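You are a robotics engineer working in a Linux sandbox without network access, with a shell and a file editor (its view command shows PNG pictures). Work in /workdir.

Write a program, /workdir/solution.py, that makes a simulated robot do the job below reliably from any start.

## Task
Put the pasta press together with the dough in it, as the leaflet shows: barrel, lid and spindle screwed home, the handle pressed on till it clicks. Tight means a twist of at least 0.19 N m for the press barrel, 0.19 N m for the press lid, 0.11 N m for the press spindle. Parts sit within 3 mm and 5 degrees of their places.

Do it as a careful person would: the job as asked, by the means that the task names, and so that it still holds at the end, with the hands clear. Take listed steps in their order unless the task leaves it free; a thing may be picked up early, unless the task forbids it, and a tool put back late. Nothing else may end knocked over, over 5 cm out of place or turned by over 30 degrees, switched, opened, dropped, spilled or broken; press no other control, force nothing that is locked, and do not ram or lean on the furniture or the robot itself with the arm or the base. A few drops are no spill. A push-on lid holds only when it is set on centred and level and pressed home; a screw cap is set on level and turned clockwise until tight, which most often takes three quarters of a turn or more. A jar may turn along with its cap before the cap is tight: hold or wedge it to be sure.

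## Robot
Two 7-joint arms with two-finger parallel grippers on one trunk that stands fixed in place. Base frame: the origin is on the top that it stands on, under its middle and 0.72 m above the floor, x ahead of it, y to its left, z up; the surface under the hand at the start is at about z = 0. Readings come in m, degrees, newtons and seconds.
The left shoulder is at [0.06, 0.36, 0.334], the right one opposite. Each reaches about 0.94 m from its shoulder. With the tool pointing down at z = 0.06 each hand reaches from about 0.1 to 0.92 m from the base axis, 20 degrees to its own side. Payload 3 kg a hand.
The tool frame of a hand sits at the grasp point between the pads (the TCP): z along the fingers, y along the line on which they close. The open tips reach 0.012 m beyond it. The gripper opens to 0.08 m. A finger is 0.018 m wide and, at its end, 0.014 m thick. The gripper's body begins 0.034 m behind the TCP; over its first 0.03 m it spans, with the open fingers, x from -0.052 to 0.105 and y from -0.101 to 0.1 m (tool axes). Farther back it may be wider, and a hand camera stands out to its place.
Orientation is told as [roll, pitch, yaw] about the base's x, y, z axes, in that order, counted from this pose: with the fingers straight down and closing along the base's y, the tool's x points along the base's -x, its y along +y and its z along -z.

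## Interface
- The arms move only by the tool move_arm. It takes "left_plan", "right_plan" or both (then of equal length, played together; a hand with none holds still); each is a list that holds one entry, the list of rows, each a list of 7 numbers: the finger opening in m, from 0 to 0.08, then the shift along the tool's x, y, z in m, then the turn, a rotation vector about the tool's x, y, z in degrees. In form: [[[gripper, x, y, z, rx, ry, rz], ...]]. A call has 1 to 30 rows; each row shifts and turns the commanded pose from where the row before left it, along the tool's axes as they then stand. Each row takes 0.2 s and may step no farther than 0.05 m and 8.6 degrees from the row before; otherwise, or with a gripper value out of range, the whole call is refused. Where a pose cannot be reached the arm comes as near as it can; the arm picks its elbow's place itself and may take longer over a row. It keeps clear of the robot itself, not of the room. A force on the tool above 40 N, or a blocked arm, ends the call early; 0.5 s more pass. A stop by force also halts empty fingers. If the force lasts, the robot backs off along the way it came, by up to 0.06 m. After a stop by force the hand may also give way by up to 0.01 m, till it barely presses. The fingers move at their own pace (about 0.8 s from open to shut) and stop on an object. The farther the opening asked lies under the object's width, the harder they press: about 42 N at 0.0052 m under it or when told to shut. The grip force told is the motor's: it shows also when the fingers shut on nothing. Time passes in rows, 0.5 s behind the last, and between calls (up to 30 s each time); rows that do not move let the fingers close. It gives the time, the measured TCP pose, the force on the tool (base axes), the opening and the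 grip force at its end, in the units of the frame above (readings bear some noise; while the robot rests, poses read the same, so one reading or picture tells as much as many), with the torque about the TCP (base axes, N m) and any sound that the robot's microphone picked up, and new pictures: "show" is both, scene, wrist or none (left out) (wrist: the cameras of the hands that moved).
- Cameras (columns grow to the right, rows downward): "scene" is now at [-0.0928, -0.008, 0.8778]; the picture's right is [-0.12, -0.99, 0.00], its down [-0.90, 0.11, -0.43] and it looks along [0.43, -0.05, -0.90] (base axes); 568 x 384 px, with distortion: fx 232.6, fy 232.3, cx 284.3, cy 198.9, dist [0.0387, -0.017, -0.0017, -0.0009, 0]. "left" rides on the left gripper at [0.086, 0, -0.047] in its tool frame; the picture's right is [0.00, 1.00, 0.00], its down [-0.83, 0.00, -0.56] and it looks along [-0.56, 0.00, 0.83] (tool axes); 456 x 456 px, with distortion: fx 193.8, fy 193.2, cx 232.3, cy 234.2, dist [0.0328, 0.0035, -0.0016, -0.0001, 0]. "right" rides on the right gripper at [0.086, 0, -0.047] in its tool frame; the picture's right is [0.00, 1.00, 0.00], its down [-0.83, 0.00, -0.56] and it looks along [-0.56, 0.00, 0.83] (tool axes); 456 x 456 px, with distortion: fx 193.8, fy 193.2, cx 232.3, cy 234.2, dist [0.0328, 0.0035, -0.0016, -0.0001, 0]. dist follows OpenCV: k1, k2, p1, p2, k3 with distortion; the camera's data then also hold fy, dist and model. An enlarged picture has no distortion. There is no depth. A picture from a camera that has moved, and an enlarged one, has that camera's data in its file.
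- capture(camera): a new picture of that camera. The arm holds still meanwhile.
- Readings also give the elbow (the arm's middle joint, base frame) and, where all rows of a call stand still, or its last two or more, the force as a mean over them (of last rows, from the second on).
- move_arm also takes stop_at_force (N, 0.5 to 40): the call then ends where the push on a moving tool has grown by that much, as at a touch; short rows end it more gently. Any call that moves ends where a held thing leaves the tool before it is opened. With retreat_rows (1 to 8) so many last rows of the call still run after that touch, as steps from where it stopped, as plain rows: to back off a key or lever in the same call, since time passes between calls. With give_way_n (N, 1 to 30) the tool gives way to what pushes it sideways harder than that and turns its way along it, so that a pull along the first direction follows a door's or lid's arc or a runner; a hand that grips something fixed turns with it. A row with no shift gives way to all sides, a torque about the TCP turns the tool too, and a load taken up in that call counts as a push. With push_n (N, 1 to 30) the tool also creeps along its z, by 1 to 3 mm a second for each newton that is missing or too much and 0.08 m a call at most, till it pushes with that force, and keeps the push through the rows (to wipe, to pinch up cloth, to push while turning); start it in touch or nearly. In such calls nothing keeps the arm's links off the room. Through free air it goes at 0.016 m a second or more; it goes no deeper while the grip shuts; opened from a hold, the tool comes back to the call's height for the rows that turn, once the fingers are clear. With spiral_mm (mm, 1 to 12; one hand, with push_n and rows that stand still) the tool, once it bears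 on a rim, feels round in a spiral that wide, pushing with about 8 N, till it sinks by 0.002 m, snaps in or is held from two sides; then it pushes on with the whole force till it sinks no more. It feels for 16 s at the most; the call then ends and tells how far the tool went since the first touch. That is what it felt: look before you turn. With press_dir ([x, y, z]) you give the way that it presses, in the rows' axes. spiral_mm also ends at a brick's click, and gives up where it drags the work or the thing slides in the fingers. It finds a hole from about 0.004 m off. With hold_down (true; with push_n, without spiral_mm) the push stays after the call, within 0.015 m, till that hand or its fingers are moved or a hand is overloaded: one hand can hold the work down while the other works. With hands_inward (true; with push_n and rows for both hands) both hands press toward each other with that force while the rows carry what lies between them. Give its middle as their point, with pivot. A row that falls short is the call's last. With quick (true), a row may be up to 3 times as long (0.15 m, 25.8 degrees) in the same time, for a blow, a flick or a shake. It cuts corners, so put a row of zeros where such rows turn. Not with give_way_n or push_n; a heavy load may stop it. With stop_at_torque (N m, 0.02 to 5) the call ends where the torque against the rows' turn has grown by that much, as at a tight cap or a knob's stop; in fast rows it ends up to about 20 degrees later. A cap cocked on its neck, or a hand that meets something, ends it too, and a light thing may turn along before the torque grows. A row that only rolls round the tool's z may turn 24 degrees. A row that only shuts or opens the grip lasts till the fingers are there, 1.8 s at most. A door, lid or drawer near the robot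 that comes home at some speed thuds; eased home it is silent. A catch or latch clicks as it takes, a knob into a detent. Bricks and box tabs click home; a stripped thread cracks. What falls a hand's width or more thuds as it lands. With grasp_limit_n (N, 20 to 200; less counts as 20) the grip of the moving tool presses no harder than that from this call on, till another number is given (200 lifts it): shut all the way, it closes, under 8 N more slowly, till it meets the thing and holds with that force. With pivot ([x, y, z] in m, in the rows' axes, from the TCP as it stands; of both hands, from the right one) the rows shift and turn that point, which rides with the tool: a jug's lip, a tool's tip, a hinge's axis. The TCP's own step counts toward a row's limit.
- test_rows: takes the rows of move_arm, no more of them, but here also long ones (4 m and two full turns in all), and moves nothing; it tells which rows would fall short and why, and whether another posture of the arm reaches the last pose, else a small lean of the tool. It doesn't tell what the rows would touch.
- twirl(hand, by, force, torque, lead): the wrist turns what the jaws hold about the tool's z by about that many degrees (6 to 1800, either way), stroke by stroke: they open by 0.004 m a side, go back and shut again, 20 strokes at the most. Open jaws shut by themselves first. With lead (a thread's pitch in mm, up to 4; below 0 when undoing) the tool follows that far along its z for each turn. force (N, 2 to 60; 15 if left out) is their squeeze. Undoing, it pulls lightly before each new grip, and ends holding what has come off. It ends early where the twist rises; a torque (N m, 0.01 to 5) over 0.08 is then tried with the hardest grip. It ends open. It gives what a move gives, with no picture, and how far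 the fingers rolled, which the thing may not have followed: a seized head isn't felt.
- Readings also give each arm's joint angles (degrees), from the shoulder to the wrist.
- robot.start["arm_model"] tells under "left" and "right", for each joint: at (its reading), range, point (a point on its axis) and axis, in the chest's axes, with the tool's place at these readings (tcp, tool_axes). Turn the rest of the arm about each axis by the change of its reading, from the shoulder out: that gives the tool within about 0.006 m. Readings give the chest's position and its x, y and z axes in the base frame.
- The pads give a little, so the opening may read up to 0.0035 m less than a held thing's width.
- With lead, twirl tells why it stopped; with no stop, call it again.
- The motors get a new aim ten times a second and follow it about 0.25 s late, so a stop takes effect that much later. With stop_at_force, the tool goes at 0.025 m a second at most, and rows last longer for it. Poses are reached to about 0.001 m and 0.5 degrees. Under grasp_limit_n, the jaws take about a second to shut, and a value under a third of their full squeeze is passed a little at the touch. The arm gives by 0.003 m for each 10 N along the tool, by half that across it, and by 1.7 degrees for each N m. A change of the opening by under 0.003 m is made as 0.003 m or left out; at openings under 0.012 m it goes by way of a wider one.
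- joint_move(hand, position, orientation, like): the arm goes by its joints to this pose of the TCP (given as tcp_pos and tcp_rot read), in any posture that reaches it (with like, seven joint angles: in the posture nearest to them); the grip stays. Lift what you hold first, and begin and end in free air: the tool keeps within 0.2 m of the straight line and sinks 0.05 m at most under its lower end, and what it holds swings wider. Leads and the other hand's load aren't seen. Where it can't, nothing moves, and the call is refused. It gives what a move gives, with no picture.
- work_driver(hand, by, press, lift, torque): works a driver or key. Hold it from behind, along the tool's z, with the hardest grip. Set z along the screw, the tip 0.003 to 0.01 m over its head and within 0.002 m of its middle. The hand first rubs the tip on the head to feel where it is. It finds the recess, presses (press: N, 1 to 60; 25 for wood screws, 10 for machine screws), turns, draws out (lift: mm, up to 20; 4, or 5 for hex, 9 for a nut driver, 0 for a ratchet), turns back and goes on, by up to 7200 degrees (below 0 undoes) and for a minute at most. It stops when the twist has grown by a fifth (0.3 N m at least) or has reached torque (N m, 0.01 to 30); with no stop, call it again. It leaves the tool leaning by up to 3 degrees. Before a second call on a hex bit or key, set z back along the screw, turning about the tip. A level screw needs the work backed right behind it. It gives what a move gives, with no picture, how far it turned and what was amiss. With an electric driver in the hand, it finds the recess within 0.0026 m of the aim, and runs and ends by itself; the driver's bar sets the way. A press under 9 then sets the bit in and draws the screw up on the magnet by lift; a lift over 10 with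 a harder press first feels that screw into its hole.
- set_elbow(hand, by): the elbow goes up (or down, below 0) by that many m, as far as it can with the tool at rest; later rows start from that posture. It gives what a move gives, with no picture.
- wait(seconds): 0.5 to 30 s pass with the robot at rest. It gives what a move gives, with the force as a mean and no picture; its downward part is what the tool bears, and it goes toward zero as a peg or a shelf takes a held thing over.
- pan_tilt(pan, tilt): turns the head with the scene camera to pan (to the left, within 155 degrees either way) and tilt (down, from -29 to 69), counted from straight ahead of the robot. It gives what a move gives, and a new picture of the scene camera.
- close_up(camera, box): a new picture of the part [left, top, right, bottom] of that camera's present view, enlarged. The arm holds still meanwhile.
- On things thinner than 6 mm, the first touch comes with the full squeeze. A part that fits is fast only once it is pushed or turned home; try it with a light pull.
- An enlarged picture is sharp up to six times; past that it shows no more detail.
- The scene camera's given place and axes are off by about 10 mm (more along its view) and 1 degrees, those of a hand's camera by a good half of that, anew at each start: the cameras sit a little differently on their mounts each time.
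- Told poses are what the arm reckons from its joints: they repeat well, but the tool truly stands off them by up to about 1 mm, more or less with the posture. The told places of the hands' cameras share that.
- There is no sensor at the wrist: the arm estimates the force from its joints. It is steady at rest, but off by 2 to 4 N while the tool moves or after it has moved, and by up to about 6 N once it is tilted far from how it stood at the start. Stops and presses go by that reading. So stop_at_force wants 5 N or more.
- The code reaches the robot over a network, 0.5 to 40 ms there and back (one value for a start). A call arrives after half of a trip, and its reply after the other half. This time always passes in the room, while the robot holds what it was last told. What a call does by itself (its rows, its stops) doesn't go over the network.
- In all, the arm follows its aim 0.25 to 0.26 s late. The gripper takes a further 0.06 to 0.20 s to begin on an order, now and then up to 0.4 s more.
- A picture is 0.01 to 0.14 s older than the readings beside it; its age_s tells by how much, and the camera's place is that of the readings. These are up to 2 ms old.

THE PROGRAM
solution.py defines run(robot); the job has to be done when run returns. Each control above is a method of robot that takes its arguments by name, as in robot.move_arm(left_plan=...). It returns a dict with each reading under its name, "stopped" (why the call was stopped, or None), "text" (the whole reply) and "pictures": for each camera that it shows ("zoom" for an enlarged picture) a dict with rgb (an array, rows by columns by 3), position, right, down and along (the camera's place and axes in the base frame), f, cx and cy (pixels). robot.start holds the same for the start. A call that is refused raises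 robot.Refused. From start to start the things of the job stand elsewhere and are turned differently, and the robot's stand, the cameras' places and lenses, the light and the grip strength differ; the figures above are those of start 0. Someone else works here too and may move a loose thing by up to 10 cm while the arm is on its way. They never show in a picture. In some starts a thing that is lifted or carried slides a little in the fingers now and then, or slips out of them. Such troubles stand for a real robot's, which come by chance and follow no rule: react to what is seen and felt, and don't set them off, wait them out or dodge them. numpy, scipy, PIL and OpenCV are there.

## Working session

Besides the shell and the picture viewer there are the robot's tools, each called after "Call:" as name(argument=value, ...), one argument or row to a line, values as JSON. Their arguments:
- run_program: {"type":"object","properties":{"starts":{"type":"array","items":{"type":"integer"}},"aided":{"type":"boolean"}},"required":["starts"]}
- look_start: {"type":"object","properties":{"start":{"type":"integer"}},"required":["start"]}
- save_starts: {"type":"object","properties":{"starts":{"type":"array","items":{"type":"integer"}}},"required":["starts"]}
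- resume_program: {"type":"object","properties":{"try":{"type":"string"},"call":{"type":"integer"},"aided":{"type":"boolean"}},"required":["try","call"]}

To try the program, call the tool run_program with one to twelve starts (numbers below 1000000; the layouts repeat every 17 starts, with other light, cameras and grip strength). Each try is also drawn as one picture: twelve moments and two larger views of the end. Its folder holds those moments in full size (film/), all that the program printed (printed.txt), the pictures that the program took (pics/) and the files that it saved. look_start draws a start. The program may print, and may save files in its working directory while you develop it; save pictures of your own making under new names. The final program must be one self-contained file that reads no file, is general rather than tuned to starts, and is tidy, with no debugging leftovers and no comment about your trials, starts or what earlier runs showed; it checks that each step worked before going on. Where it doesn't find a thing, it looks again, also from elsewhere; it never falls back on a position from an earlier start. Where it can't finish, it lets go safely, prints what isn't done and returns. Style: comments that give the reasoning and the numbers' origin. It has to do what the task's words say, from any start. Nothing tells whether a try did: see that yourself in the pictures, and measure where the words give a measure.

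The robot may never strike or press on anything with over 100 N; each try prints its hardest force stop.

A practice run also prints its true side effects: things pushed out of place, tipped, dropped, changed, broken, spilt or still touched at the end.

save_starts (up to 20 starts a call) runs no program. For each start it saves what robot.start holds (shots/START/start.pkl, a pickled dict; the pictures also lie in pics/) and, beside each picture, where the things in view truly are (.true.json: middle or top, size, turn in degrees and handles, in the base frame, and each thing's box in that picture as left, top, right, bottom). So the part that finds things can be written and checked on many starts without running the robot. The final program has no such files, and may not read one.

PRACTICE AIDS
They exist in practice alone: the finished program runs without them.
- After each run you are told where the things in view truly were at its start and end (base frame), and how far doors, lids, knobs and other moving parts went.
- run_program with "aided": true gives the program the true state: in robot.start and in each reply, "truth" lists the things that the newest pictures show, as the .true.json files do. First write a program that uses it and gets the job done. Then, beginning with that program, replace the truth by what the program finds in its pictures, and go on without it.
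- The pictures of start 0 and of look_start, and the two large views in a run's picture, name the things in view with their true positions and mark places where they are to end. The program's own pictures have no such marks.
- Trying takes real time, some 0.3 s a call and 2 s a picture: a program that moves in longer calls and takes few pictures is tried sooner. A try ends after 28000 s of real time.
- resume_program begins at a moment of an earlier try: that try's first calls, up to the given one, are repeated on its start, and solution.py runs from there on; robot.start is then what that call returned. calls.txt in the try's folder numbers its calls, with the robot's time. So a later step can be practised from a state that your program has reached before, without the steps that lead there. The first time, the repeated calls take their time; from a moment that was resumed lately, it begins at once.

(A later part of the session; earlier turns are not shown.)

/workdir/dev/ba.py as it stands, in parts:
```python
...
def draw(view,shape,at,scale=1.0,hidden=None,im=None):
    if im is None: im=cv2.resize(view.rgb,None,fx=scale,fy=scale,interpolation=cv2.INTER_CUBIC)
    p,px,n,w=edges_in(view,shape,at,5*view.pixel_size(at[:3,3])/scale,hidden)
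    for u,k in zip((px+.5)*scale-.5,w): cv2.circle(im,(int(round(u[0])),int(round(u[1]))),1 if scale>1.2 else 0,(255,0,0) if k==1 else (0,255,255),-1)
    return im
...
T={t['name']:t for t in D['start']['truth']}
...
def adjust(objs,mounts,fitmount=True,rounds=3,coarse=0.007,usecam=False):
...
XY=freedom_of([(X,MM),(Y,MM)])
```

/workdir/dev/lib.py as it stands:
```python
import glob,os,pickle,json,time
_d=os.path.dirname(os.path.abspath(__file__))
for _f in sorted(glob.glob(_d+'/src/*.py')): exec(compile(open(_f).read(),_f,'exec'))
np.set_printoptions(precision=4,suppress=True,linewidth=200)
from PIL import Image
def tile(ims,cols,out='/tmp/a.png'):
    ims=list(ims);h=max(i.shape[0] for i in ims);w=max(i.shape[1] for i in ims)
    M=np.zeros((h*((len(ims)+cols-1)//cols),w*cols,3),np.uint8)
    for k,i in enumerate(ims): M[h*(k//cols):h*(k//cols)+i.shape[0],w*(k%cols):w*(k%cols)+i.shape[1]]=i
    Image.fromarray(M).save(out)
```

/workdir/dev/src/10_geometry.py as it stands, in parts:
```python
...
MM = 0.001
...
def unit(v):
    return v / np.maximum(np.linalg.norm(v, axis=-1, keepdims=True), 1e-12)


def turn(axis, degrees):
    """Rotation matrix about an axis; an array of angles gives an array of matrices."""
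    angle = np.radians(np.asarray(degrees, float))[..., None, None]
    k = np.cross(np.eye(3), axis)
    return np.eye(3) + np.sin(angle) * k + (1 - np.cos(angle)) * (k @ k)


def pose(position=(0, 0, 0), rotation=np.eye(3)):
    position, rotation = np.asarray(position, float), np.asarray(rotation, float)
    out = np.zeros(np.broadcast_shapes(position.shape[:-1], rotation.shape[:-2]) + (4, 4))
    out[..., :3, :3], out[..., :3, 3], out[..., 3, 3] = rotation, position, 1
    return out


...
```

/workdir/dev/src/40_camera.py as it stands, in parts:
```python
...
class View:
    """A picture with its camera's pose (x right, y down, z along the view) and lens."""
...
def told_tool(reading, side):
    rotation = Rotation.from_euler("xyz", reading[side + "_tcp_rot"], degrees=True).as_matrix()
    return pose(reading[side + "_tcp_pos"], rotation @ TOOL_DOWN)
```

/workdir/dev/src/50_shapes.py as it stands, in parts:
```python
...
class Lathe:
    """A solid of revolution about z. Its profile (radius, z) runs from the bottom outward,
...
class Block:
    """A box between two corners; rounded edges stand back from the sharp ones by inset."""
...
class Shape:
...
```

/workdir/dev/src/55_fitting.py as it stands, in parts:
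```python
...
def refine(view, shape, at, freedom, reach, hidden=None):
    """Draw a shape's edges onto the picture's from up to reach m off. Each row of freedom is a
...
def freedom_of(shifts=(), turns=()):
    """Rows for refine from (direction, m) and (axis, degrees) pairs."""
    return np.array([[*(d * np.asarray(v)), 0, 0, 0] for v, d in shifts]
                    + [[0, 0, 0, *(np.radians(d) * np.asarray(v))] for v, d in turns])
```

View /tmp/a.png

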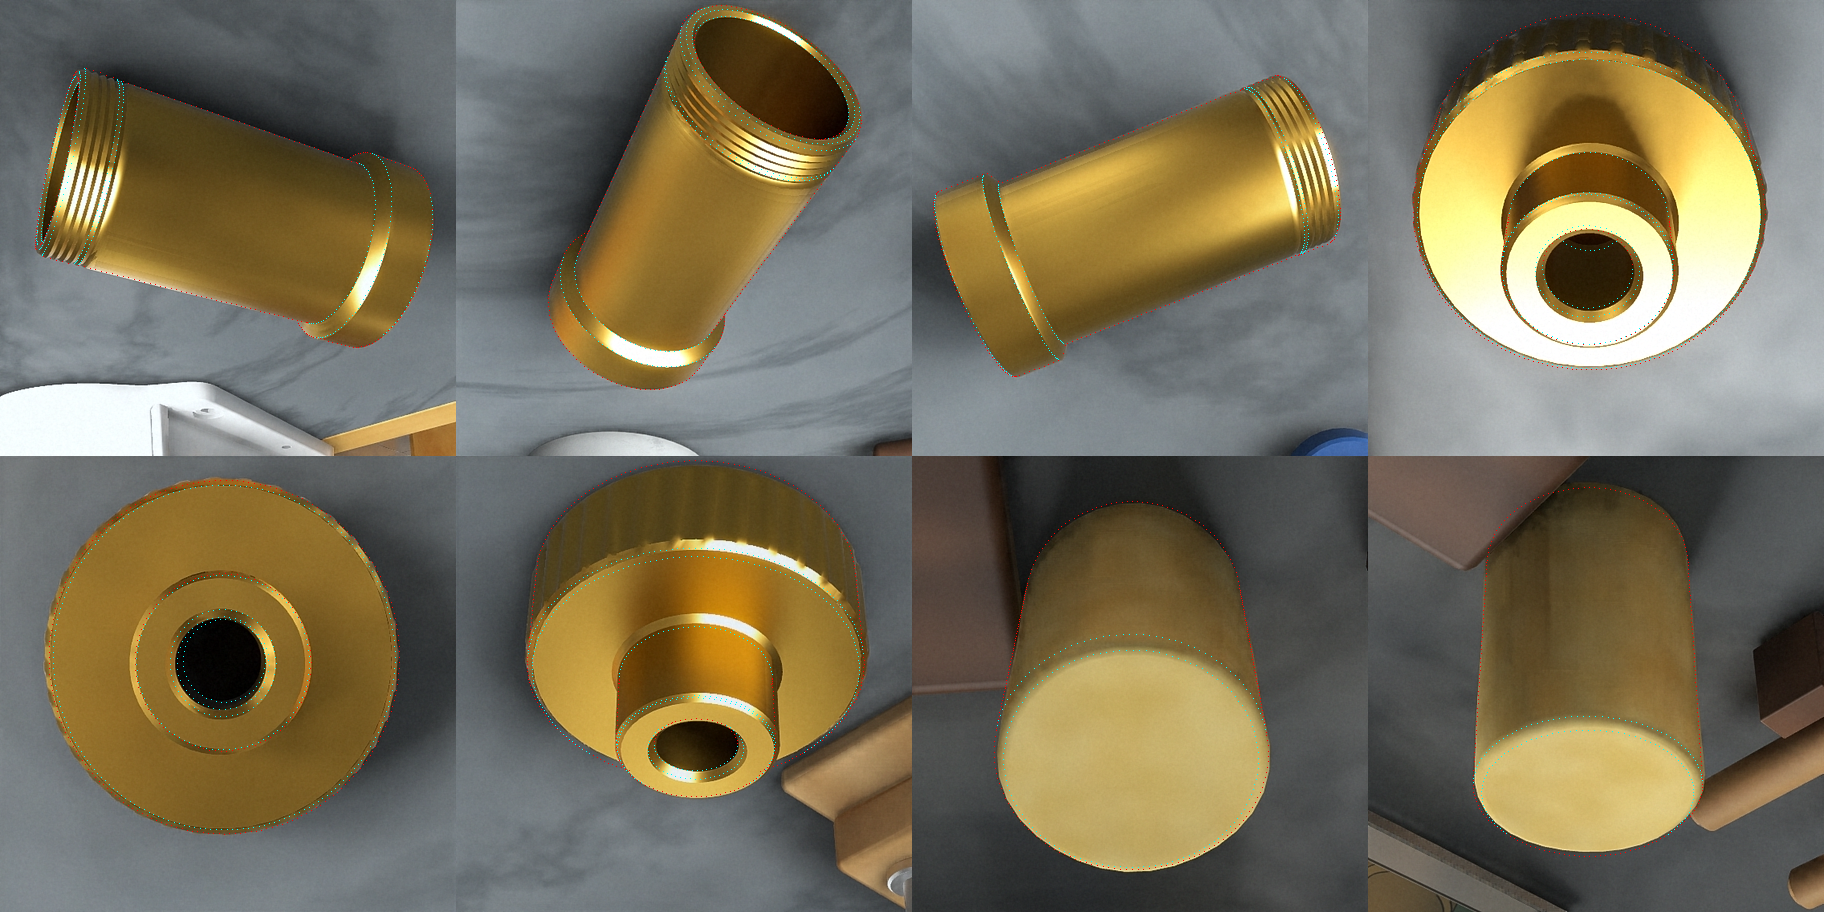

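```bash
cd /workdir/dev; cat >> ba.py <<'E'
mounts=pickle.load(open('mounts0.pkl','rb'))
def axisfree(at): 
    side=unit(np.cross(at[:3,2],Z));return freedom_of([(a,MM) for a in np.eye(3)],[(Z,1),(side,1)])
def lying(name,h,yaw):
    t=T[name];a=turn(Z,yaw)@turn(Y,t['tilt']);return pose(np.array(t['centre'])-a[:,2]*h/2,a)
def views(n): return [View(e['zoom'],told_tool(e['r'],e['side'])@mounts[e['side']]) for e in L if e['name']==n]
E
cat > /tmp/t.py <<'E'
from ba import *
sp=lying('press spindle',.094,117-90+180)
objs={'press lid':dict(f=lambda p:[(0,0),(p[0],0),(p[0],p[1]-p[6]),(p[0]-p[6],p[1]),(p[2]+p[7],p[1]),(p[2],p[1]+p[7]),(p[2],34-p[3]),(p[2]-p[3],34),(p[4]+p[5],34),(p[4],34-p[5]),(p[4],15),(0,15)],p=np.array([27.2,18,13,1,6.4,1.5,1.2,1.]),at=pose([.2185,-.2286,0]),free=XY),
'press spindle':dict(f=lambda p:[(0,0),(p[0]-1,0),(p[0],1),(p[0],p[1]),(p[2]-1,p[1]),(p[2],p[1]+1),(p[2],p[3]-1),(p[2]-1,p[3]),(0,p[3])],p=np.array([5.8,68,12.8,82.]),at=sp,free=axisfree(sp))}
adjust(objs,mounts,fitmount=False,rounds=6,coarse=0.002)
ims=[]
for n,ks in [('press lid',(0,3))]:
    for k in ks: ims.append(draw(views(n)[k],Shape(Lathe(objs[n]['f'](objs[n]['p']))),objs[n]['at']))
n='press spindle';o=objs[n]
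for k in (0,2,4): ims.append(draw(views(n)[k],Shape(Lathe(o['f'](o['p'])),Block((-5,-5,82),(5,5,94))),o['at']))
arm=[(0,12),(6,12),(9,28),(9,68),(7,70),(0,70)]
H=Shape(Block((-12,-11,0),(12,11,19),0.4),Lathe(arm,pose([0,0,.0095],turn(Y,90))),Lathe(arm,pose([0,0,.0095],turn(Y,-90))))
at=pose([.179,-.098,0],turn(Z,156));fr=freedom_of([(X,.002),(Y,.002)],[(Z,2)])
for v in views('press handle')[:3]:
    at,q=refine(v,H,at,fr,.003);print(q,at[:3,3]);ims.append(draw(v,H,at))
S=Shape(Block((-30,-30,0),(30,30,36),0.6),Lathe([(7,20),(10,20),(10,36),(8,36),(7,35)]));at=pose([.36,-.18,0])
for v in views('spindle holder')[:2]:
    at,q=refine(v,S,at,fr,.003);print(q,at[:3,3]);ims.append(draw(v,S,at))
S=Shape(Block((-85,-70,0),(85,70,12),0.6),Block((-80,-30,90),(80,30,100),0.6));at=pose([.3898,-.0371,0],turn(Z,-11))
for v in views('standall')[:2]: ims.append(draw(v,S,at))
tile(ims,4)
E
./py /tmp/t.py
```

```text
rms 0.1586043255335756 left-right [ 0.0011  0.0537 -1.4297]
rms per view [0.12 0.12 0.17 0.07 0.22 0.21 0.22 0.16 0.17 0.15 0.2 ]
q [0.81 0.8  0.64 0.77 0.15 0.14 0.13 0.13 0.12 0.13 0.12]
press lid [27.54 18.06 12.87  1.    6.43  1.29  1.03  1.03] [ 0.2188 -0.2286  0.    ] [0. 0. 1.]
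press spindle [ 5.31 67.42 12.67 81.95] [ 0.5467 -0.1696  0.0104] [-0.874  -0.4786  0.084 ]
left [ 79.0175   2.21   -44.2432] [ 0.6946 -0.5953  0.474 ]
right [ 78.9921   2.1686 -49.0902] [ 0.4719  0.1212 -0.2366]
0.4404798673680015 [ 0.1791 -0.0975  0.    ]
0.46955016403085065 [ 0.1778 -0.0975  0.    ]
0.4047137758779746 [ 0.1786 -0.0981  0.    ]
0.32387692374393423 [ 0.3601 -0.1797 -0.    ]
0.24756900410640922 [ 0.3598 -0.1797  0.    ]
```

View /tmp/a.png

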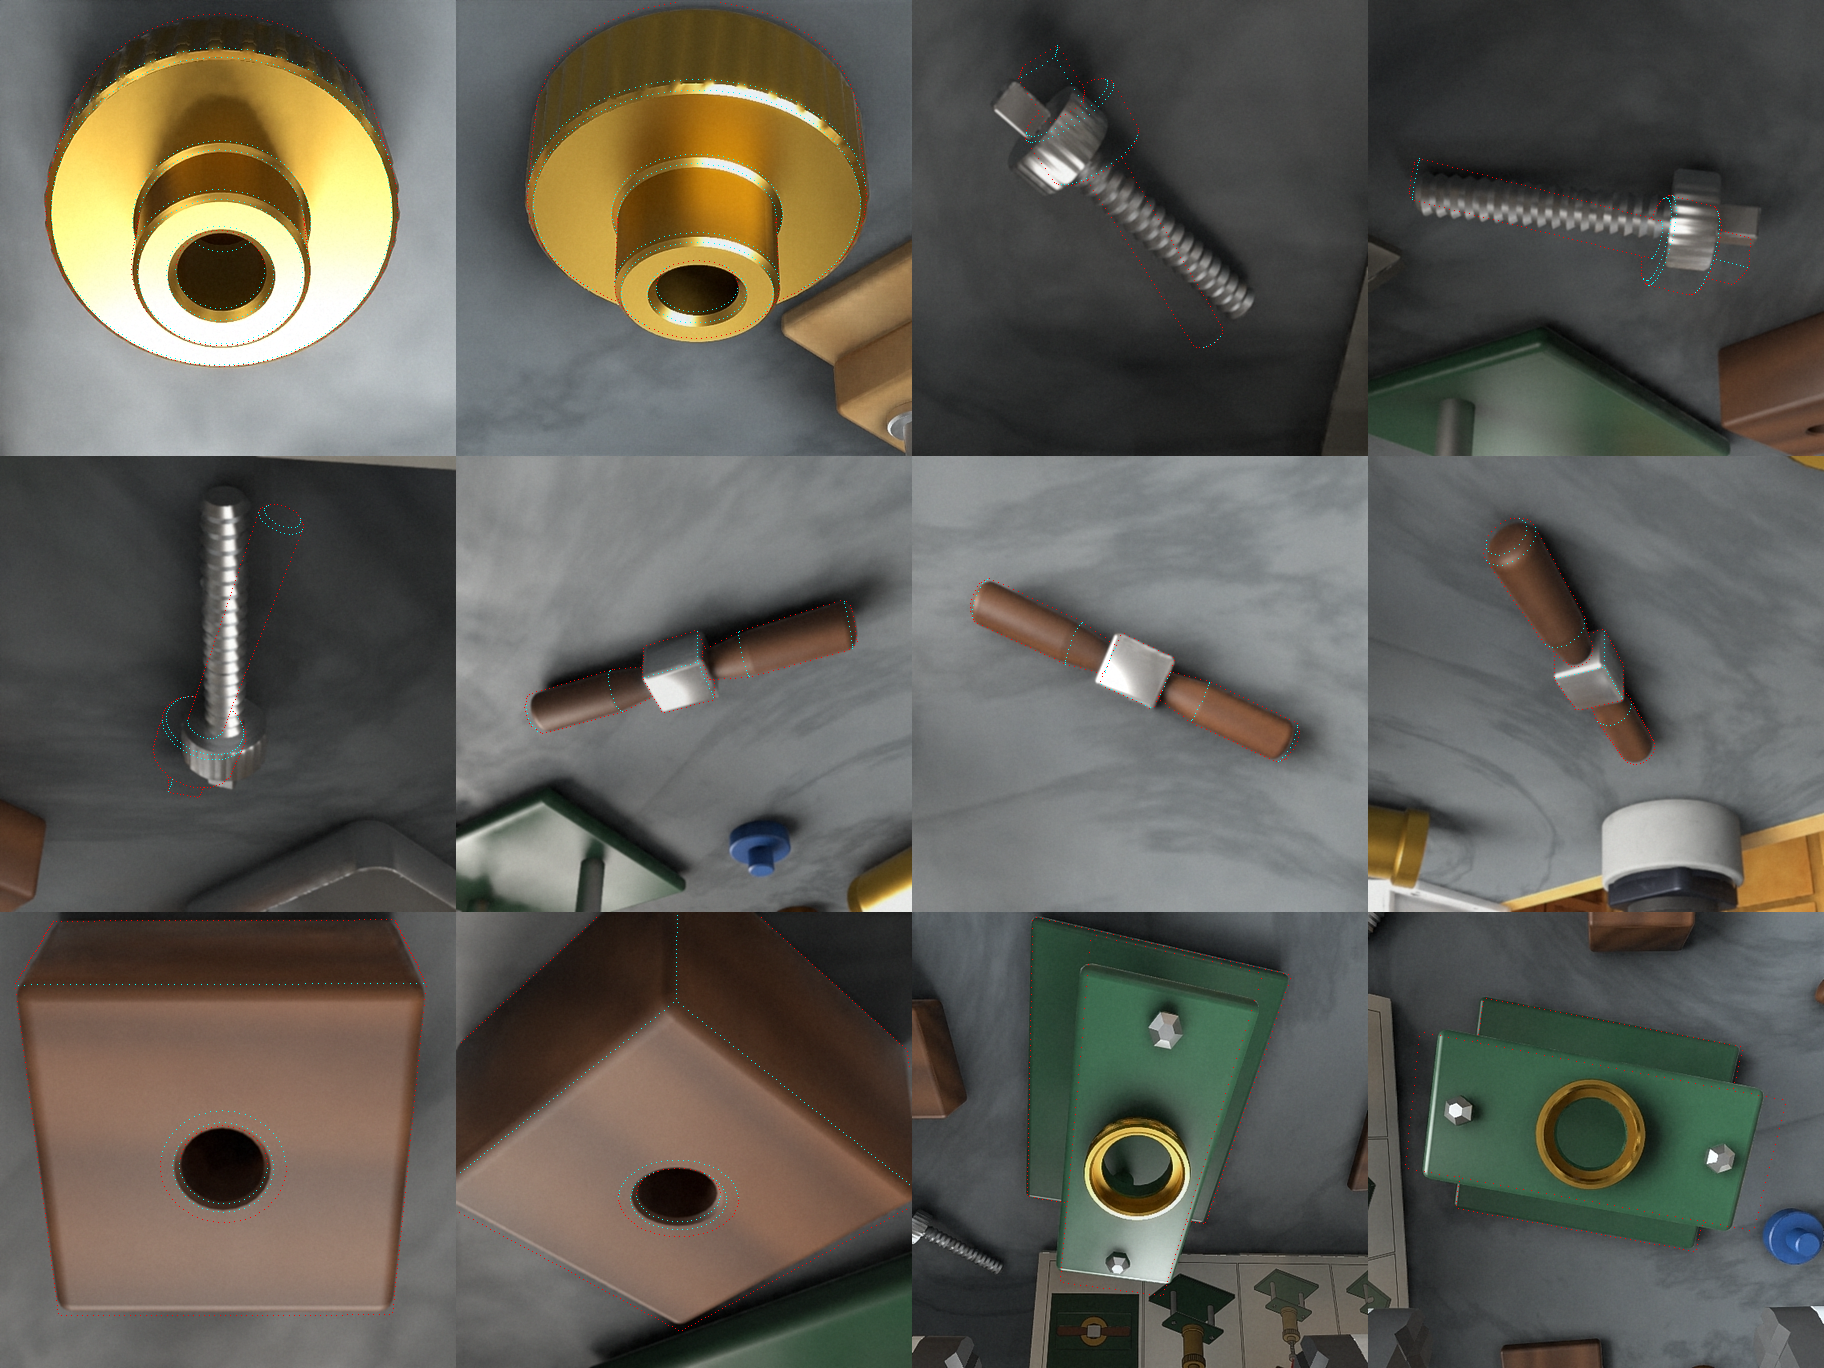

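```bash
cd /workdir; ls; ls dev dev/src runs; wc -l dev/src/*.py dev/*.py; cat dev/src/10_geometry.py dev/src/20_kinematics.py
```

```text
dev
pics
runs
shots
solution.py
start0
dev:
ba.py
cal0.pkl
collect1.py
lib.py
mont.py
mounts0.pkl
py
src
xp.py

dev/src:
10_geometry.py
20_kinematics.py
30_planner.py
40_camera.py
50_shapes.py
55_fitting.py

runs:
002_start0
003_start0
004_start0
005_start0
006_start0
   83 dev/src/10_geometry.py
   72 dev/src/20_kinematics.py
  202 dev/src/30_planner.py
   83 dev/src/40_camera.py
  114 dev/src/50_shapes.py
   96 dev/src/55_fitting.py
   80 dev/ba.py
   64 dev/collect1.py
   10 dev/lib.py
   11 dev/mont.py
   33 dev/xp.py
  848 total
import itertools

import cv2
import numpy as np
from scipy import ndimage
from scipy.spatial import cKDTree
from scipy.spatial.transform import Rotation

# ---------------------------------------------------------------- geometry
# Lengths are in m, angles in degrees; a pose is a 4 x 4 matrix.

MM = 0.001
X, Y, Z = np.eye(3)
TOOL_DOWN = np.diag([-1.0, 1.0, -1.0])  # the tool's axes at roll, pitch, yaw = 0


def unit(v):
    return v / np.maximum(np.linalg.norm(v, axis=-1, keepdims=True), 1e-12)


def turn(axis, degrees):
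    """Rotation matrix about an axis; an array of angles gives an array of matrices."""
    angle = np.radians(np.asarray(degrees, float))[..., None, None]
    k = np.cross(np.eye(3), axis)
    return np.eye(3) + np.sin(angle) * k + (1 - np.cos(angle)) * (k @ k)


def pose(position=(0, 0, 0), rotation=np.eye(3)):
    position, rotation = np.asarray(position, float), np.asarray(rotation, float)
    out = np.zeros(np.broadcast_shapes(position.shape[:-1], rotation.shape[:-2]) + (4, 4))
    out[..., :3, :3], out[..., :3, 3], out[..., 3, 3] = rotation, position, 1
    return out


def inverse(frame):
    return np.linalg.inv(frame)


def apply(frame, points):
    return np.asarray(points) @ np.swapaxes(frame[..., :3, :3], -1, -2) + (
        frame[:3, 3] if frame.ndim == 2 else frame[..., None, :3, 3])


def shifted(frame, by):
    """The pose moved by a vector in base axes."""
    return pose(by) @ frame


def nudge(six):
    """Small motion from a shift (m) and a rotation vector (radians)."""
    return pose(six[:3], Rotation.from_rotvec(six[3:6]).as_matrix())


def angle_between(a, b):
    return np.degrees(np.arccos(np.clip(unit(a) @ unit(b), -1, 1)))


def gap(a, b):
    """Distance and angle between two poses."""
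    spin = Rotation.from_matrix(a[:3, :3].T @ b[:3, :3]).magnitude()
    return np.linalg.norm(a[:3, 3] - b[:3, 3]), np.degrees(spin)


def aligning(a, b):
    """The smallest rotation that takes direction a to direction b."""
    axis = np.cross(a, b)
    if np.linalg.norm(axis) < 1e-9:
        axis = np.cross(a, X if abs(a[0]) < 0.9 else Y)
    return turn(unit(axis), angle_between(a, b))


def between(a, b, count):
    """Poses along the straight way from a to b, both included."""
    share = np.linspace(0, 1, count)[:, None]
    spin = Rotation.from_matrix(a[:3, :3].T @ b[:3, :3]).as_rotvec()
    return pose(a[:3, 3] + share * (b[:3, 3] - a[:3, 3]),
                a[:3, :3] @ Rotation.from_rotvec(share * spin).as_matrix())


def grid(*axes):
    return np.stack(np.meshgrid(*axes, indexing="ij"), -1).reshape(-1, len(axes))


# -------------------------------------------------------------- kinematics
# The chain is robot.start["arm_model"] wound back to a straight, upright arm
# (joint 6 reads 180 there), in m from the shoulder. The left arm's roll joints
# count the other way round.

SHOULDER = {"left": np.array([0.06, 0.36, 0.334]), "right": np.array([0.06, -0.36, 0.334])}
SENSE = {"left": np.array([-1, 1, -1, 1, -1, 1, -1]), "right": np.ones(7)}
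STRAIGHT = np.array([0, 0, 0, 0, 0, 180, 0])
JOINT_LOW = np.array([-164, -99, -164, 6, -164, -33, -209])
JOINT_HIGH = np.array([164, 99, 164, 174, 164, 179, 119])
ELBOW, WRIST, TCP = np.array([[0.0825, 0, 0.316], [0, 0, 0.7], [0.088, 0, 0.493]])
JOINT_AXES = (Z, Y, Z, Y, Z, Y, -Z)
JOINT_POINTS = (np.zeros(3),) * 3 + (ELBOW, WRIST, WRIST, TCP)


def link_frames(side, joints):
    """Frames of the base and the seven links for rows of joint readings: (8, n, 4, 4)."""
    angles = (np.atleast_2d(joints) - STRAIGHT) * SENSE[side]
    frames = [pose(np.tile(SHOULDER[side], (len(angles), 1)))]
    for axis, point, angle in zip(JOINT_AXES, JOINT_POINTS, angles.T):
        rotation = turn(axis, angle)
        frames.append(frames[-1] @ pose(point - rotation @ point, rotation))
    return np.array(frames)


def tool_poses(side, joints):
    return link_frames(side, joints)[7] @ pose(TCP, TOOL_DOWN)


def postures(side, tools, roll):
    """Inverse kinematics in closed form. The seventh joint's reading (roll, one for each
    tool pose) settles the arm's spare freedom; two wrist and two shoulder branches remain.
    Gives (n, 4, 7) readings, NaN where a branch does not exist or passes a joint's range."""
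    def times(matrices, vectors):
        return np.einsum("...ij,...j->...i", matrices, vectors)

    def bearing(v):
        return np.degrees(np.arctan2(v[..., 0], v[..., 2]))

    def arccos(c):
        return np.degrees(np.arccos(np.where(np.abs(c) <= 1, c, np.nan)))

    def heading(v):
        return np.degrees(np.arctan2(v[..., 1], v[..., 0]))

    q7 = roll * SENSE[side][6]
    link6 = tools[:, :3, :3] @ TOOL_DOWN @ turn(Z, q7)
    wrist = tools[:, :3, 3] - SHOULDER[side] + link6 @ (WRIST - TCP)
    forearm = WRIST - ELBOW
    a, b = np.linalg.norm(ELBOW), np.linalg.norm(forearm)
    q4 = bearing(ELBOW) - bearing(forearm) + arccos(((wrist ** 2).sum(1) - a * a - b * b) / (2 * a * b))
    in_link4 = turn(Y, -q4) @ ELBOW + forearm
    in_link6 = times(np.swapaxes(link6, 1, 2), wrist)
    spread = arccos(in_link4[:, 2] / np.hypot(in_link6[:, 0], in_link6[:, 2]))
    branches = []
    for q6 in (spread - bearing(in_link6), -spread - bearing(in_link6)):
        q5 = heading(in_link4) - heading(times(turn(Y, q6), in_link6))
        link3 = link6 @ turn(Y, -q6) @ turn(Z, -q5) @ turn(Y, -q4)
        q1, q2 = heading(link3[:, :, 2]), arccos(link3[:, 2, 2] * (1 - 1e-12))
        q3 = 180 - heading(link3[:, 2, :])
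        branches += [[q1, q2, q3, q4, q5, q6, q7], [q1 + 180, -q2, q3 + 180, q4, q5, q6, q7]]
    joints = np.transpose(branches, (2, 0, 1)) * SENSE[side] + STRAIGHT
    joints = (joints - JOINT_LOW) % 360 + JOINT_LOW
    joints[~(joints <= JOINT_HIGH).all(-1)] = np.nan
    return joints


def joint_room(joints):
    """Degrees left to the nearest end of a joint's range."""
    return np.minimum(joints - JOINT_LOW, JOINT_HIGH - joints).min(-1)
```

```bash
cd /workdir; cat dev/src/30_planner.py dev/src/40_camera.py
```

```text
# ----------------------------------------------------- the robot's own shape
# Rows of balls (x, y, z, radius). The robot keeps its links off itself but not off
# the room, so every move is first checked against this model.

def rod(start, end, radius):
    count = int(np.linalg.norm(np.subtract(end, start)) / (0.8 * radius)) + 2
    return np.c_[np.linspace(start, end, count), np.full(count, radius)]


def rods(*each):
    return np.vstack([rod(*r) for r in each])


# The arm's base and links 1 to 7, on the straight arm, from the shoulder.
LINK_BALLS = (
    rods(((-0.09, 0, -0.28), (0, 0, -0.28), 0.08), ((0, 0, -0.25), (0, 0, -0.21), 0.066)),
    rods(((0, 0, -0.16), (0, -0.07, -0.01), 0.062)),
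    rods(((0, 0, 0), (0, 0.07, 0), 0.06), ((0, 0.05, 0.05), (0, 0, 0.16), 0.062)),
    rods(((0, 0, 0.2), (0.0825, 0.055, 0.316), 0.06)),
    rods(((0.0825, -0.055, 0.316), (0, 0, 0.42), 0.06)),
    rods(((0, 0, 0.45), (0, 0.01, 0.49), 0.06), ((0, 0.06, 0.55), (0, 0.09, 0.66), 0.038),
         ((0, 0.08, 0.7), (0, 0.04, 0.7), 0.054)),
    rods(((0, 0, 0.7), (0.088, 0, 0.7), 0.052), ((0.088, 0, 0.74), (0.088, 0, 0.67), 0.048)),
    rods(((0.088, 0, 0.64), (0.088, 0, 0.625), 0.046)),
)
LINK_OF_BALL = np.concatenate([[i] * len(b) for i, b in enumerate(LINK_BALLS)])
LINK_RADII = np.vstack(LINK_BALLS)[:, 3]
# The head's post with its foot and bracket, in the base frame.
TRUNK_BALLS = rods(((0, 0, 0.005), (0, 0, 0.04), 0.052), ((-0.12, 0, 0.095), (0.04, 0, 0.095), 0.034),
                   ((0, 0, 0.12), (0, 0, 0.8), 0.028), ((-0.08, 0, 0.86), (-0.04, 0, 0.86), 0.11))
# The hand in tool axes: the bar of its body, the box on its back, the camera on its stalk.
PALM_BALLS = rods(((0.008, -0.09, -0.046), (0.008, 0.09, -0.046), 0.0125),
                  ((-0.008, -0.09, -0.046), (-0.008, 0.09, -0.046), 0.0125),
                  ((0, -0.083, -0.066), (0, 0.083, -0.066), 0.023),
                  ((0, -0.08, -0.102), (0, 0.08, -0.102), 0.029),
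                  ((-0.035, -0.006, -0.055), (-0.035, 0.006, -0.065), 0.022),
                  ((0.04, 0, -0.085), (0.07, 0, -0.07), 0.014), ((0.084, 0, -0.064), (0.088, 0, -0.068), 0.024))
# One finger, y counted from its pad: 18 mm wide, 14 mm thick at the tip, bent outward behind it.
FINGER_BALLS = np.array([[x, 0.007, z, 0.007] for x in (-0.003, 0.003) for z in (0.005, -0.004)]
                        + [[0, 0.015, -0.016, 0.01], [0, 0.018, -0.028, 0.011]])
TIP = 0.012  # the fingers reach this far beyond the TCP
WIDE = 0.08  # the greatest opening


def other(side):
    return "left" if side == "right" else "right"


def hand_balls(opening):
    finger = FINGER_BALLS + [0, opening / 2, 0, 0]
    return np.vstack([PALM_BALLS, finger, finger * [1, -1, 1, 1]])


def link_centres(side, joints):
    frames = link_frames(side, joints)
    mirror = [1, SENSE[side][0], 1]  # the left arm is the right one's mirror image
    return np.concatenate([apply(f, b[:, :3] * mirror) for f, b in zip(frames, LINK_BALLS)], 1)


def robot_balls(side, joints):
    """One whole arm with its open hand, in the base frame."""
    hand = hand_balls(WIDE)
    return np.vstack([np.c_[link_centres(side, joints)[0], LINK_RADII],
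                      np.c_[apply(tool_poses(side, joints)[0], hand[:, :3]), hand[:, 3]]])


def ball_gaps(centres, radii, others, other_radii):
    """Least gap between two sets of balls, for each of n placings of the first (or of both)."""
    square = ((centres ** 2).sum(-1)[..., None] + (others ** 2).sum(-1)[..., None, :]
              - 2 * centres @ np.swapaxes(others, -1, -2))
    return (np.sqrt(np.maximum(square, 0)) - radii[:, None] - other_radii).min((-1, -2))


# ------------------------------------------------------------------ planning

AMPLE = 0.04  # more room than this counts no more
ARM_MARGIN = 0.012  # the links' balls are rough, and the arm picks its own elbow in a straight move
SELF_MARGIN = 0.008


class Space:
    """The room that one arm has, among clouds of obstacle points and beside the other arm."""

    def __init__(self, side, points, other_joints=None, load=None):
        self.side = side
        self.tree = cKDTree(np.vstack([points, [[0, 0, -1]]]))
        self.load = np.zeros((0, 4)) if load is None else load
        bases = [LINK_BALLS[0] + [*SHOULDER[s], 0] for s in SHOULDER]
        self.fixed = np.vstack([TRUNK_BALLS, *bases])
        self.neighbour = bases[0][:1] * [0, 0, 9, 0] if other_joints is None else (
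            robot_balls(other(side), other_joints) + [0, 0, 0, 2 * SELF_MARGIN])

    def among_things(self, centres, radii):
        found = self.tree.query(centres, distance_upper_bound=radii.max() + AMPLE)[0]
        return np.minimum(found - radii, AMPLE).min(-1)

    def hand_room(self, tools, opening, table=True):
        """Room round the hand and its load. With table False, the fingers and the load may
        come down to the table top."""
        balls = np.vstack([hand_balls(opening), self.load])
        centres, radii = apply(tools, balls[:, :3]), balls[:, 3]
        above = (centres[..., 2] - radii)[:, :None if table else len(PALM_BALLS)].min(-1)
        robot = np.vstack([self.fixed, self.neighbour])
        return np.min([self.among_things(centres, radii), above,
                       ball_gaps(centres, radii, robot[:, :3], robot[:, 3]) - SELF_MARGIN / 2], 0)

    def arm_room(self, joints):
        """Room round the links, and between the arm's outer and inner parts."""
        centres = link_centres(self.side, joints)
        moving, inner, outer = LINK_OF_BALL >= 3, np.isin(LINK_OF_BALL, (1, 2)), LINK_OF_BALL >= 5
        robot = np.vstack([self.fixed, self.neighbour])
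        hand = np.vstack([hand_balls(WIDE)[::2], self.load[::3]])
        ends = np.concatenate([centres[:, outer], apply(tool_poses(self.side, joints), hand[:, :3])], 1)
        links, radii = centres[:, moving], LINK_RADII[moving]
        forearm = np.flatnonzero(LINK_OF_BALL == 5)[:-3]
        return np.min([
            self.among_things(links, radii) - ARM_MARGIN,
            (links[..., 2] - radii).min(-1) - ARM_MARGIN,
            ball_gaps(links, radii, robot[:, :3], robot[:, 3]) - SELF_MARGIN,
            ball_gaps(ends, np.r_[LINK_RADII[outer], hand[:, 3]], centres[:, inner], LINK_RADII[inner]) - SELF_MARGIN,
            ball_gaps(ends[:, outer.sum():], hand[:, 3], centres[:, forearm], LINK_RADII[forearm])], 0)

    def room(self, joints, opening):
        return np.minimum(self.hand_room(tool_poses(self.side, joints), opening), self.arm_room(joints))

    def rate(self, strokes, opening, near, spin=(0, 0), least=2 * MM):
        """For each stroke (n, m, 4, 4: tool poses passed in one straight move) the best posture
        at its first pose, and a merit of up to 0, or -inf where there is none. The last joint
        has to be free to turn the tool by spin (degrees back and forth) besides."""
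        count, length = strokes.shape[:2]
        merit, best = np.full(count, -np.inf), np.zeros((count, 7))
        hand = self.hand_room(strokes.reshape(-1, 4, 4), opening, False).reshape(count, length).min(1)
        rolls = np.arange(JOINT_LOW[6] + 6, JOINT_HIGH[6] - 5, 3.0)
        ends = rolls[:, None] + SENSE[self.side][6] * np.array(spin)
        rolls = rolls[((ends > JOINT_LOW[6]) & (ends < JOINT_HIGH[6])).all(1)]
        for i in np.flatnonzero(hand > least):
            joints = postures(self.side, np.tile(strokes[i], (len(rolls), 1, 1)), np.repeat(rolls, length))
            joints = joints.reshape(len(rolls), length, 4, 7).swapaxes(1, 2).reshape(-1, length, 7)
            slack = joint_room(joints).min(1)
            swing = np.ptp(joints, axis=1).max(1)
            good = (slack > 2) & (swing < 50)
            joints, slack, swing = joints[good], slack[good], swing[good]
            if not len(joints):
                continue
            # Away from the joints' ends, with a bent elbow and an untwisted arm, near the given posture.
            first = joints[:, 0]
            cost = (shortfall(slack, 20) + shortfall(joints[..., 3].min(1) - 27, 35) + swing / 200
                    + (np.abs(first[:, 2]) + np.abs(first[:, 4])) / 600 + np.abs(first - near).sum(1) / 2000)
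            few = np.argsort(cost)
            few = np.r_[few[:4], few[4::3]][:14]
            arm = self.arm_room(joints[few].reshape(-1, 7)).reshape(-1, length).min(1)
            cost = np.where(arm > 0, cost[few] + shortfall(arm, 0.025), np.inf)
            merit[i], best[i] = -cost.min() - 2 * shortfall(hand[i], 0.025), first[few[np.argmin(cost)]]
        return merit, best

    def passable(self, a, b, opening, need):
        """Is the straight way in joint angles clear? Near an end that has less room than is
        needed, that end's room has to do."""
        span = np.abs(b - a).max()
        share = np.linspace(0, 1, int(span / 2) + 3)
        room = self.room(a + share[:, None] * (b - a), opening)
        allowed = np.minimum(room[0] + share * span * MM / 2, room[-1] + (1 - share) * span * MM / 2)
        return bool((room >= np.minimum(need, allowed - 2 * MM)).all())

    def path(self, start, goal, opening):
        """Postures that lead from start to goal, or None. Two trees grow toward each other
        through random postures, then the corners are cut."""
        rng = np.random.default_rng(0)
        for need, tries in ((0.02, 150), (0.008, 500)):
            if self.passable(start, goal, opening, need):
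                return [goal]
            trees = [[[start]], [[goal]]]
            for n in range(tries):
                grow, meet = trees[n % 2], trees[1 - n % 2]
                # Most ways round lie a little above the straight one; a few need a wide detour.
                toward = start + rng.random() * (goal - start) + rng.normal(0, 10 + n / 4, 7)
                toward[1] -= 15 * rng.random()
                toward = np.clip(toward, JOINT_LOW + 5, JOINT_HIGH - 5)
                stem = min(grow, key=lambda way: np.abs(way[-1] - toward).sum())
                node = stem[-1] + (toward - stem[-1]) * min(1, 50 / np.abs(toward - stem[-1]).max())
                if self.room(node, opening)[0] < need or not self.passable(stem[-1], node, opening, need):
                    continue
                grow.append(stem + [node])
                rest = min(meet, key=lambda way: np.abs(way[-1] - node).sum())
                if self.passable(node, rest[-1], opening, need):
                    way = grow[-1] + rest[::-1]
                    return self.shortened(way[::-1] if n % 2 else way, opening, need)
        return None

    def shortened(self, way, opening, need):
        out, i = [], 0
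        while i < len(way) - 1:
            i = next((j for j in range(len(way) - 1, i + 1, -1) if self.passable(way[i], way[j], opening, need)), i + 1)
            out.append(way[i])
        return out


def shortfall(value, enough):
    """0 where there is enough, rising to 1 where there is none."""
    return np.clip(1 - value / enough, 0, 2) ** 2


# ------------------------------------------------------------------- cameras

EDGE_STEP = 14.0  # grey levels: a step this high counts as half an edge; the top's marbling stays under it


class View:
    """A picture with its camera's pose (x right, y down, z along the view) and lens."""

    def __init__(self, picture, camera, tool=None, opening=WIDE):
        self.rgb = np.asarray(picture["rgb"])
        self.camera, self.tool, self.opening = camera, tool, opening
        self.f = np.array([picture["f"], picture.get("fy", picture["f"])])
        self.centre = np.array([picture["cx"], picture["cy"]])
        self.dist = np.array(picture.get("dist", np.zeros(5)))
        self.size = np.array(self.rgb.shape[1::-1])
        self.eye = camera[:3, 3]
        self.kept = {}

    def project(self, points):
        """Pixels of points in the base frame, by OpenCV's lens model; far off for what lies behind."""
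        local = (np.asarray(points) - self.eye) @ self.camera[:3, :3]
        flat = local[..., :2] / np.maximum(local[..., 2:], 1e-4)
        if self.dist.any():
            k1, k2, p1, p2, k3 = self.dist
            x, y = flat[..., 0], flat[..., 1]
            square = np.minimum(x * x + y * y, 3)  # the polynomial folds back outside the picture
            flat = (flat * (1 + square * (k1 + square * (k2 + square * k3)))[..., None]
                    + np.stack([2 * p1 * x * y + p2 * (square + 2 * x * x),
                                2 * p2 * x * y + p1 * (square + 2 * y * y)], -1) * (square < 3)[..., None])
        return np.clip(flat * self.f + self.centre, -1e4, 1e4)

    def shows(self, pixels, border=2):
        return ((pixels >= border) & (pixels <= self.size - 1 - border)).all(-1)

    def pixel_size(self, point):
        """Metres that one pixel covers at a point."""
        return max((point - self.eye) @ self.camera[:3, 2], 0.02) / self.f[0]

    def smoothed(self, blur):
        blur = round(blur * 2) / 2 if blur > 1 else 0.7
        if blur not in self.kept:
            self.kept[blur] = cv2.GaussianBlur(self.rgb.astype(np.float32), (0, 0), blur)
        return self.kept[blur]

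    def colours(self, pixels, blur=0.7):
        """Colours at pixel positions, from the picture smoothed by blur pixels."""
        return sampled(self.smoothed(blur), pixels)

    def edge_field(self, slack):
        """At each pixel, how much of an edge lies within slack pixels (0 to 1), times the cosine
        and sine of twice its direction: light on dark and dark on light then count alike."""
        slack = max(round(slack * 2) / 2, 1)
        if ("edges", slack) not in self.kept:
            blur = max(0.7, slack / 2)
            gx, gy = (cv2.Sobel(self.smoothed(blur), -1, *d) / 8 for d in ((1, 0), (0, 1)))
            doubled = np.dstack([(gx * gx - gy * gy).mean(2), (2 * gx * gy).mean(2)])
            strength = np.sqrt((gx * gx + gy * gy).mean(2))
            field = doubled * (saturated(3 * max(blur, 1) * strength / EDGE_STEP) / (strength ** 2 + 1e-6))[..., None]
            self.kept["edges", slack] = cv2.GaussianBlur(field, (0, 0), slack / 2)
        return self.kept["edges", slack]


def sampled(image, pixels):
    flat = np.asarray(pixels, np.float32).reshape(-1, 2)
    rows = np.resize(flat, (len(flat) // 1000 + 1, 1000, 2))  # remap wants a picture of modest width
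    found = cv2.remap(image, rows, None, cv2.INTER_LINEAR, borderMode=cv2.BORDER_REPLICATE)
    return found.reshape((-1,) + image.shape[2:])[:len(flat)].reshape(np.shape(pixels)[:-1] + image.shape[2:])


def saturated(strength):
    return strength ** 2 / (1 + strength ** 2)


def told_camera(picture):
    axes = np.array([picture["right"], picture["down"], picture["along"]]).T
    return pose(picture["position"], Rotation.from_matrix(axes).as_matrix())


def told_tool(reading, side):
    rotation = Rotation.from_euler("xyz", reading[side + "_tcp_rot"], degrees=True).as_matrix()
    return pose(reading[side + "_tcp_pos"], rotation @ TOOL_DOWN)
```

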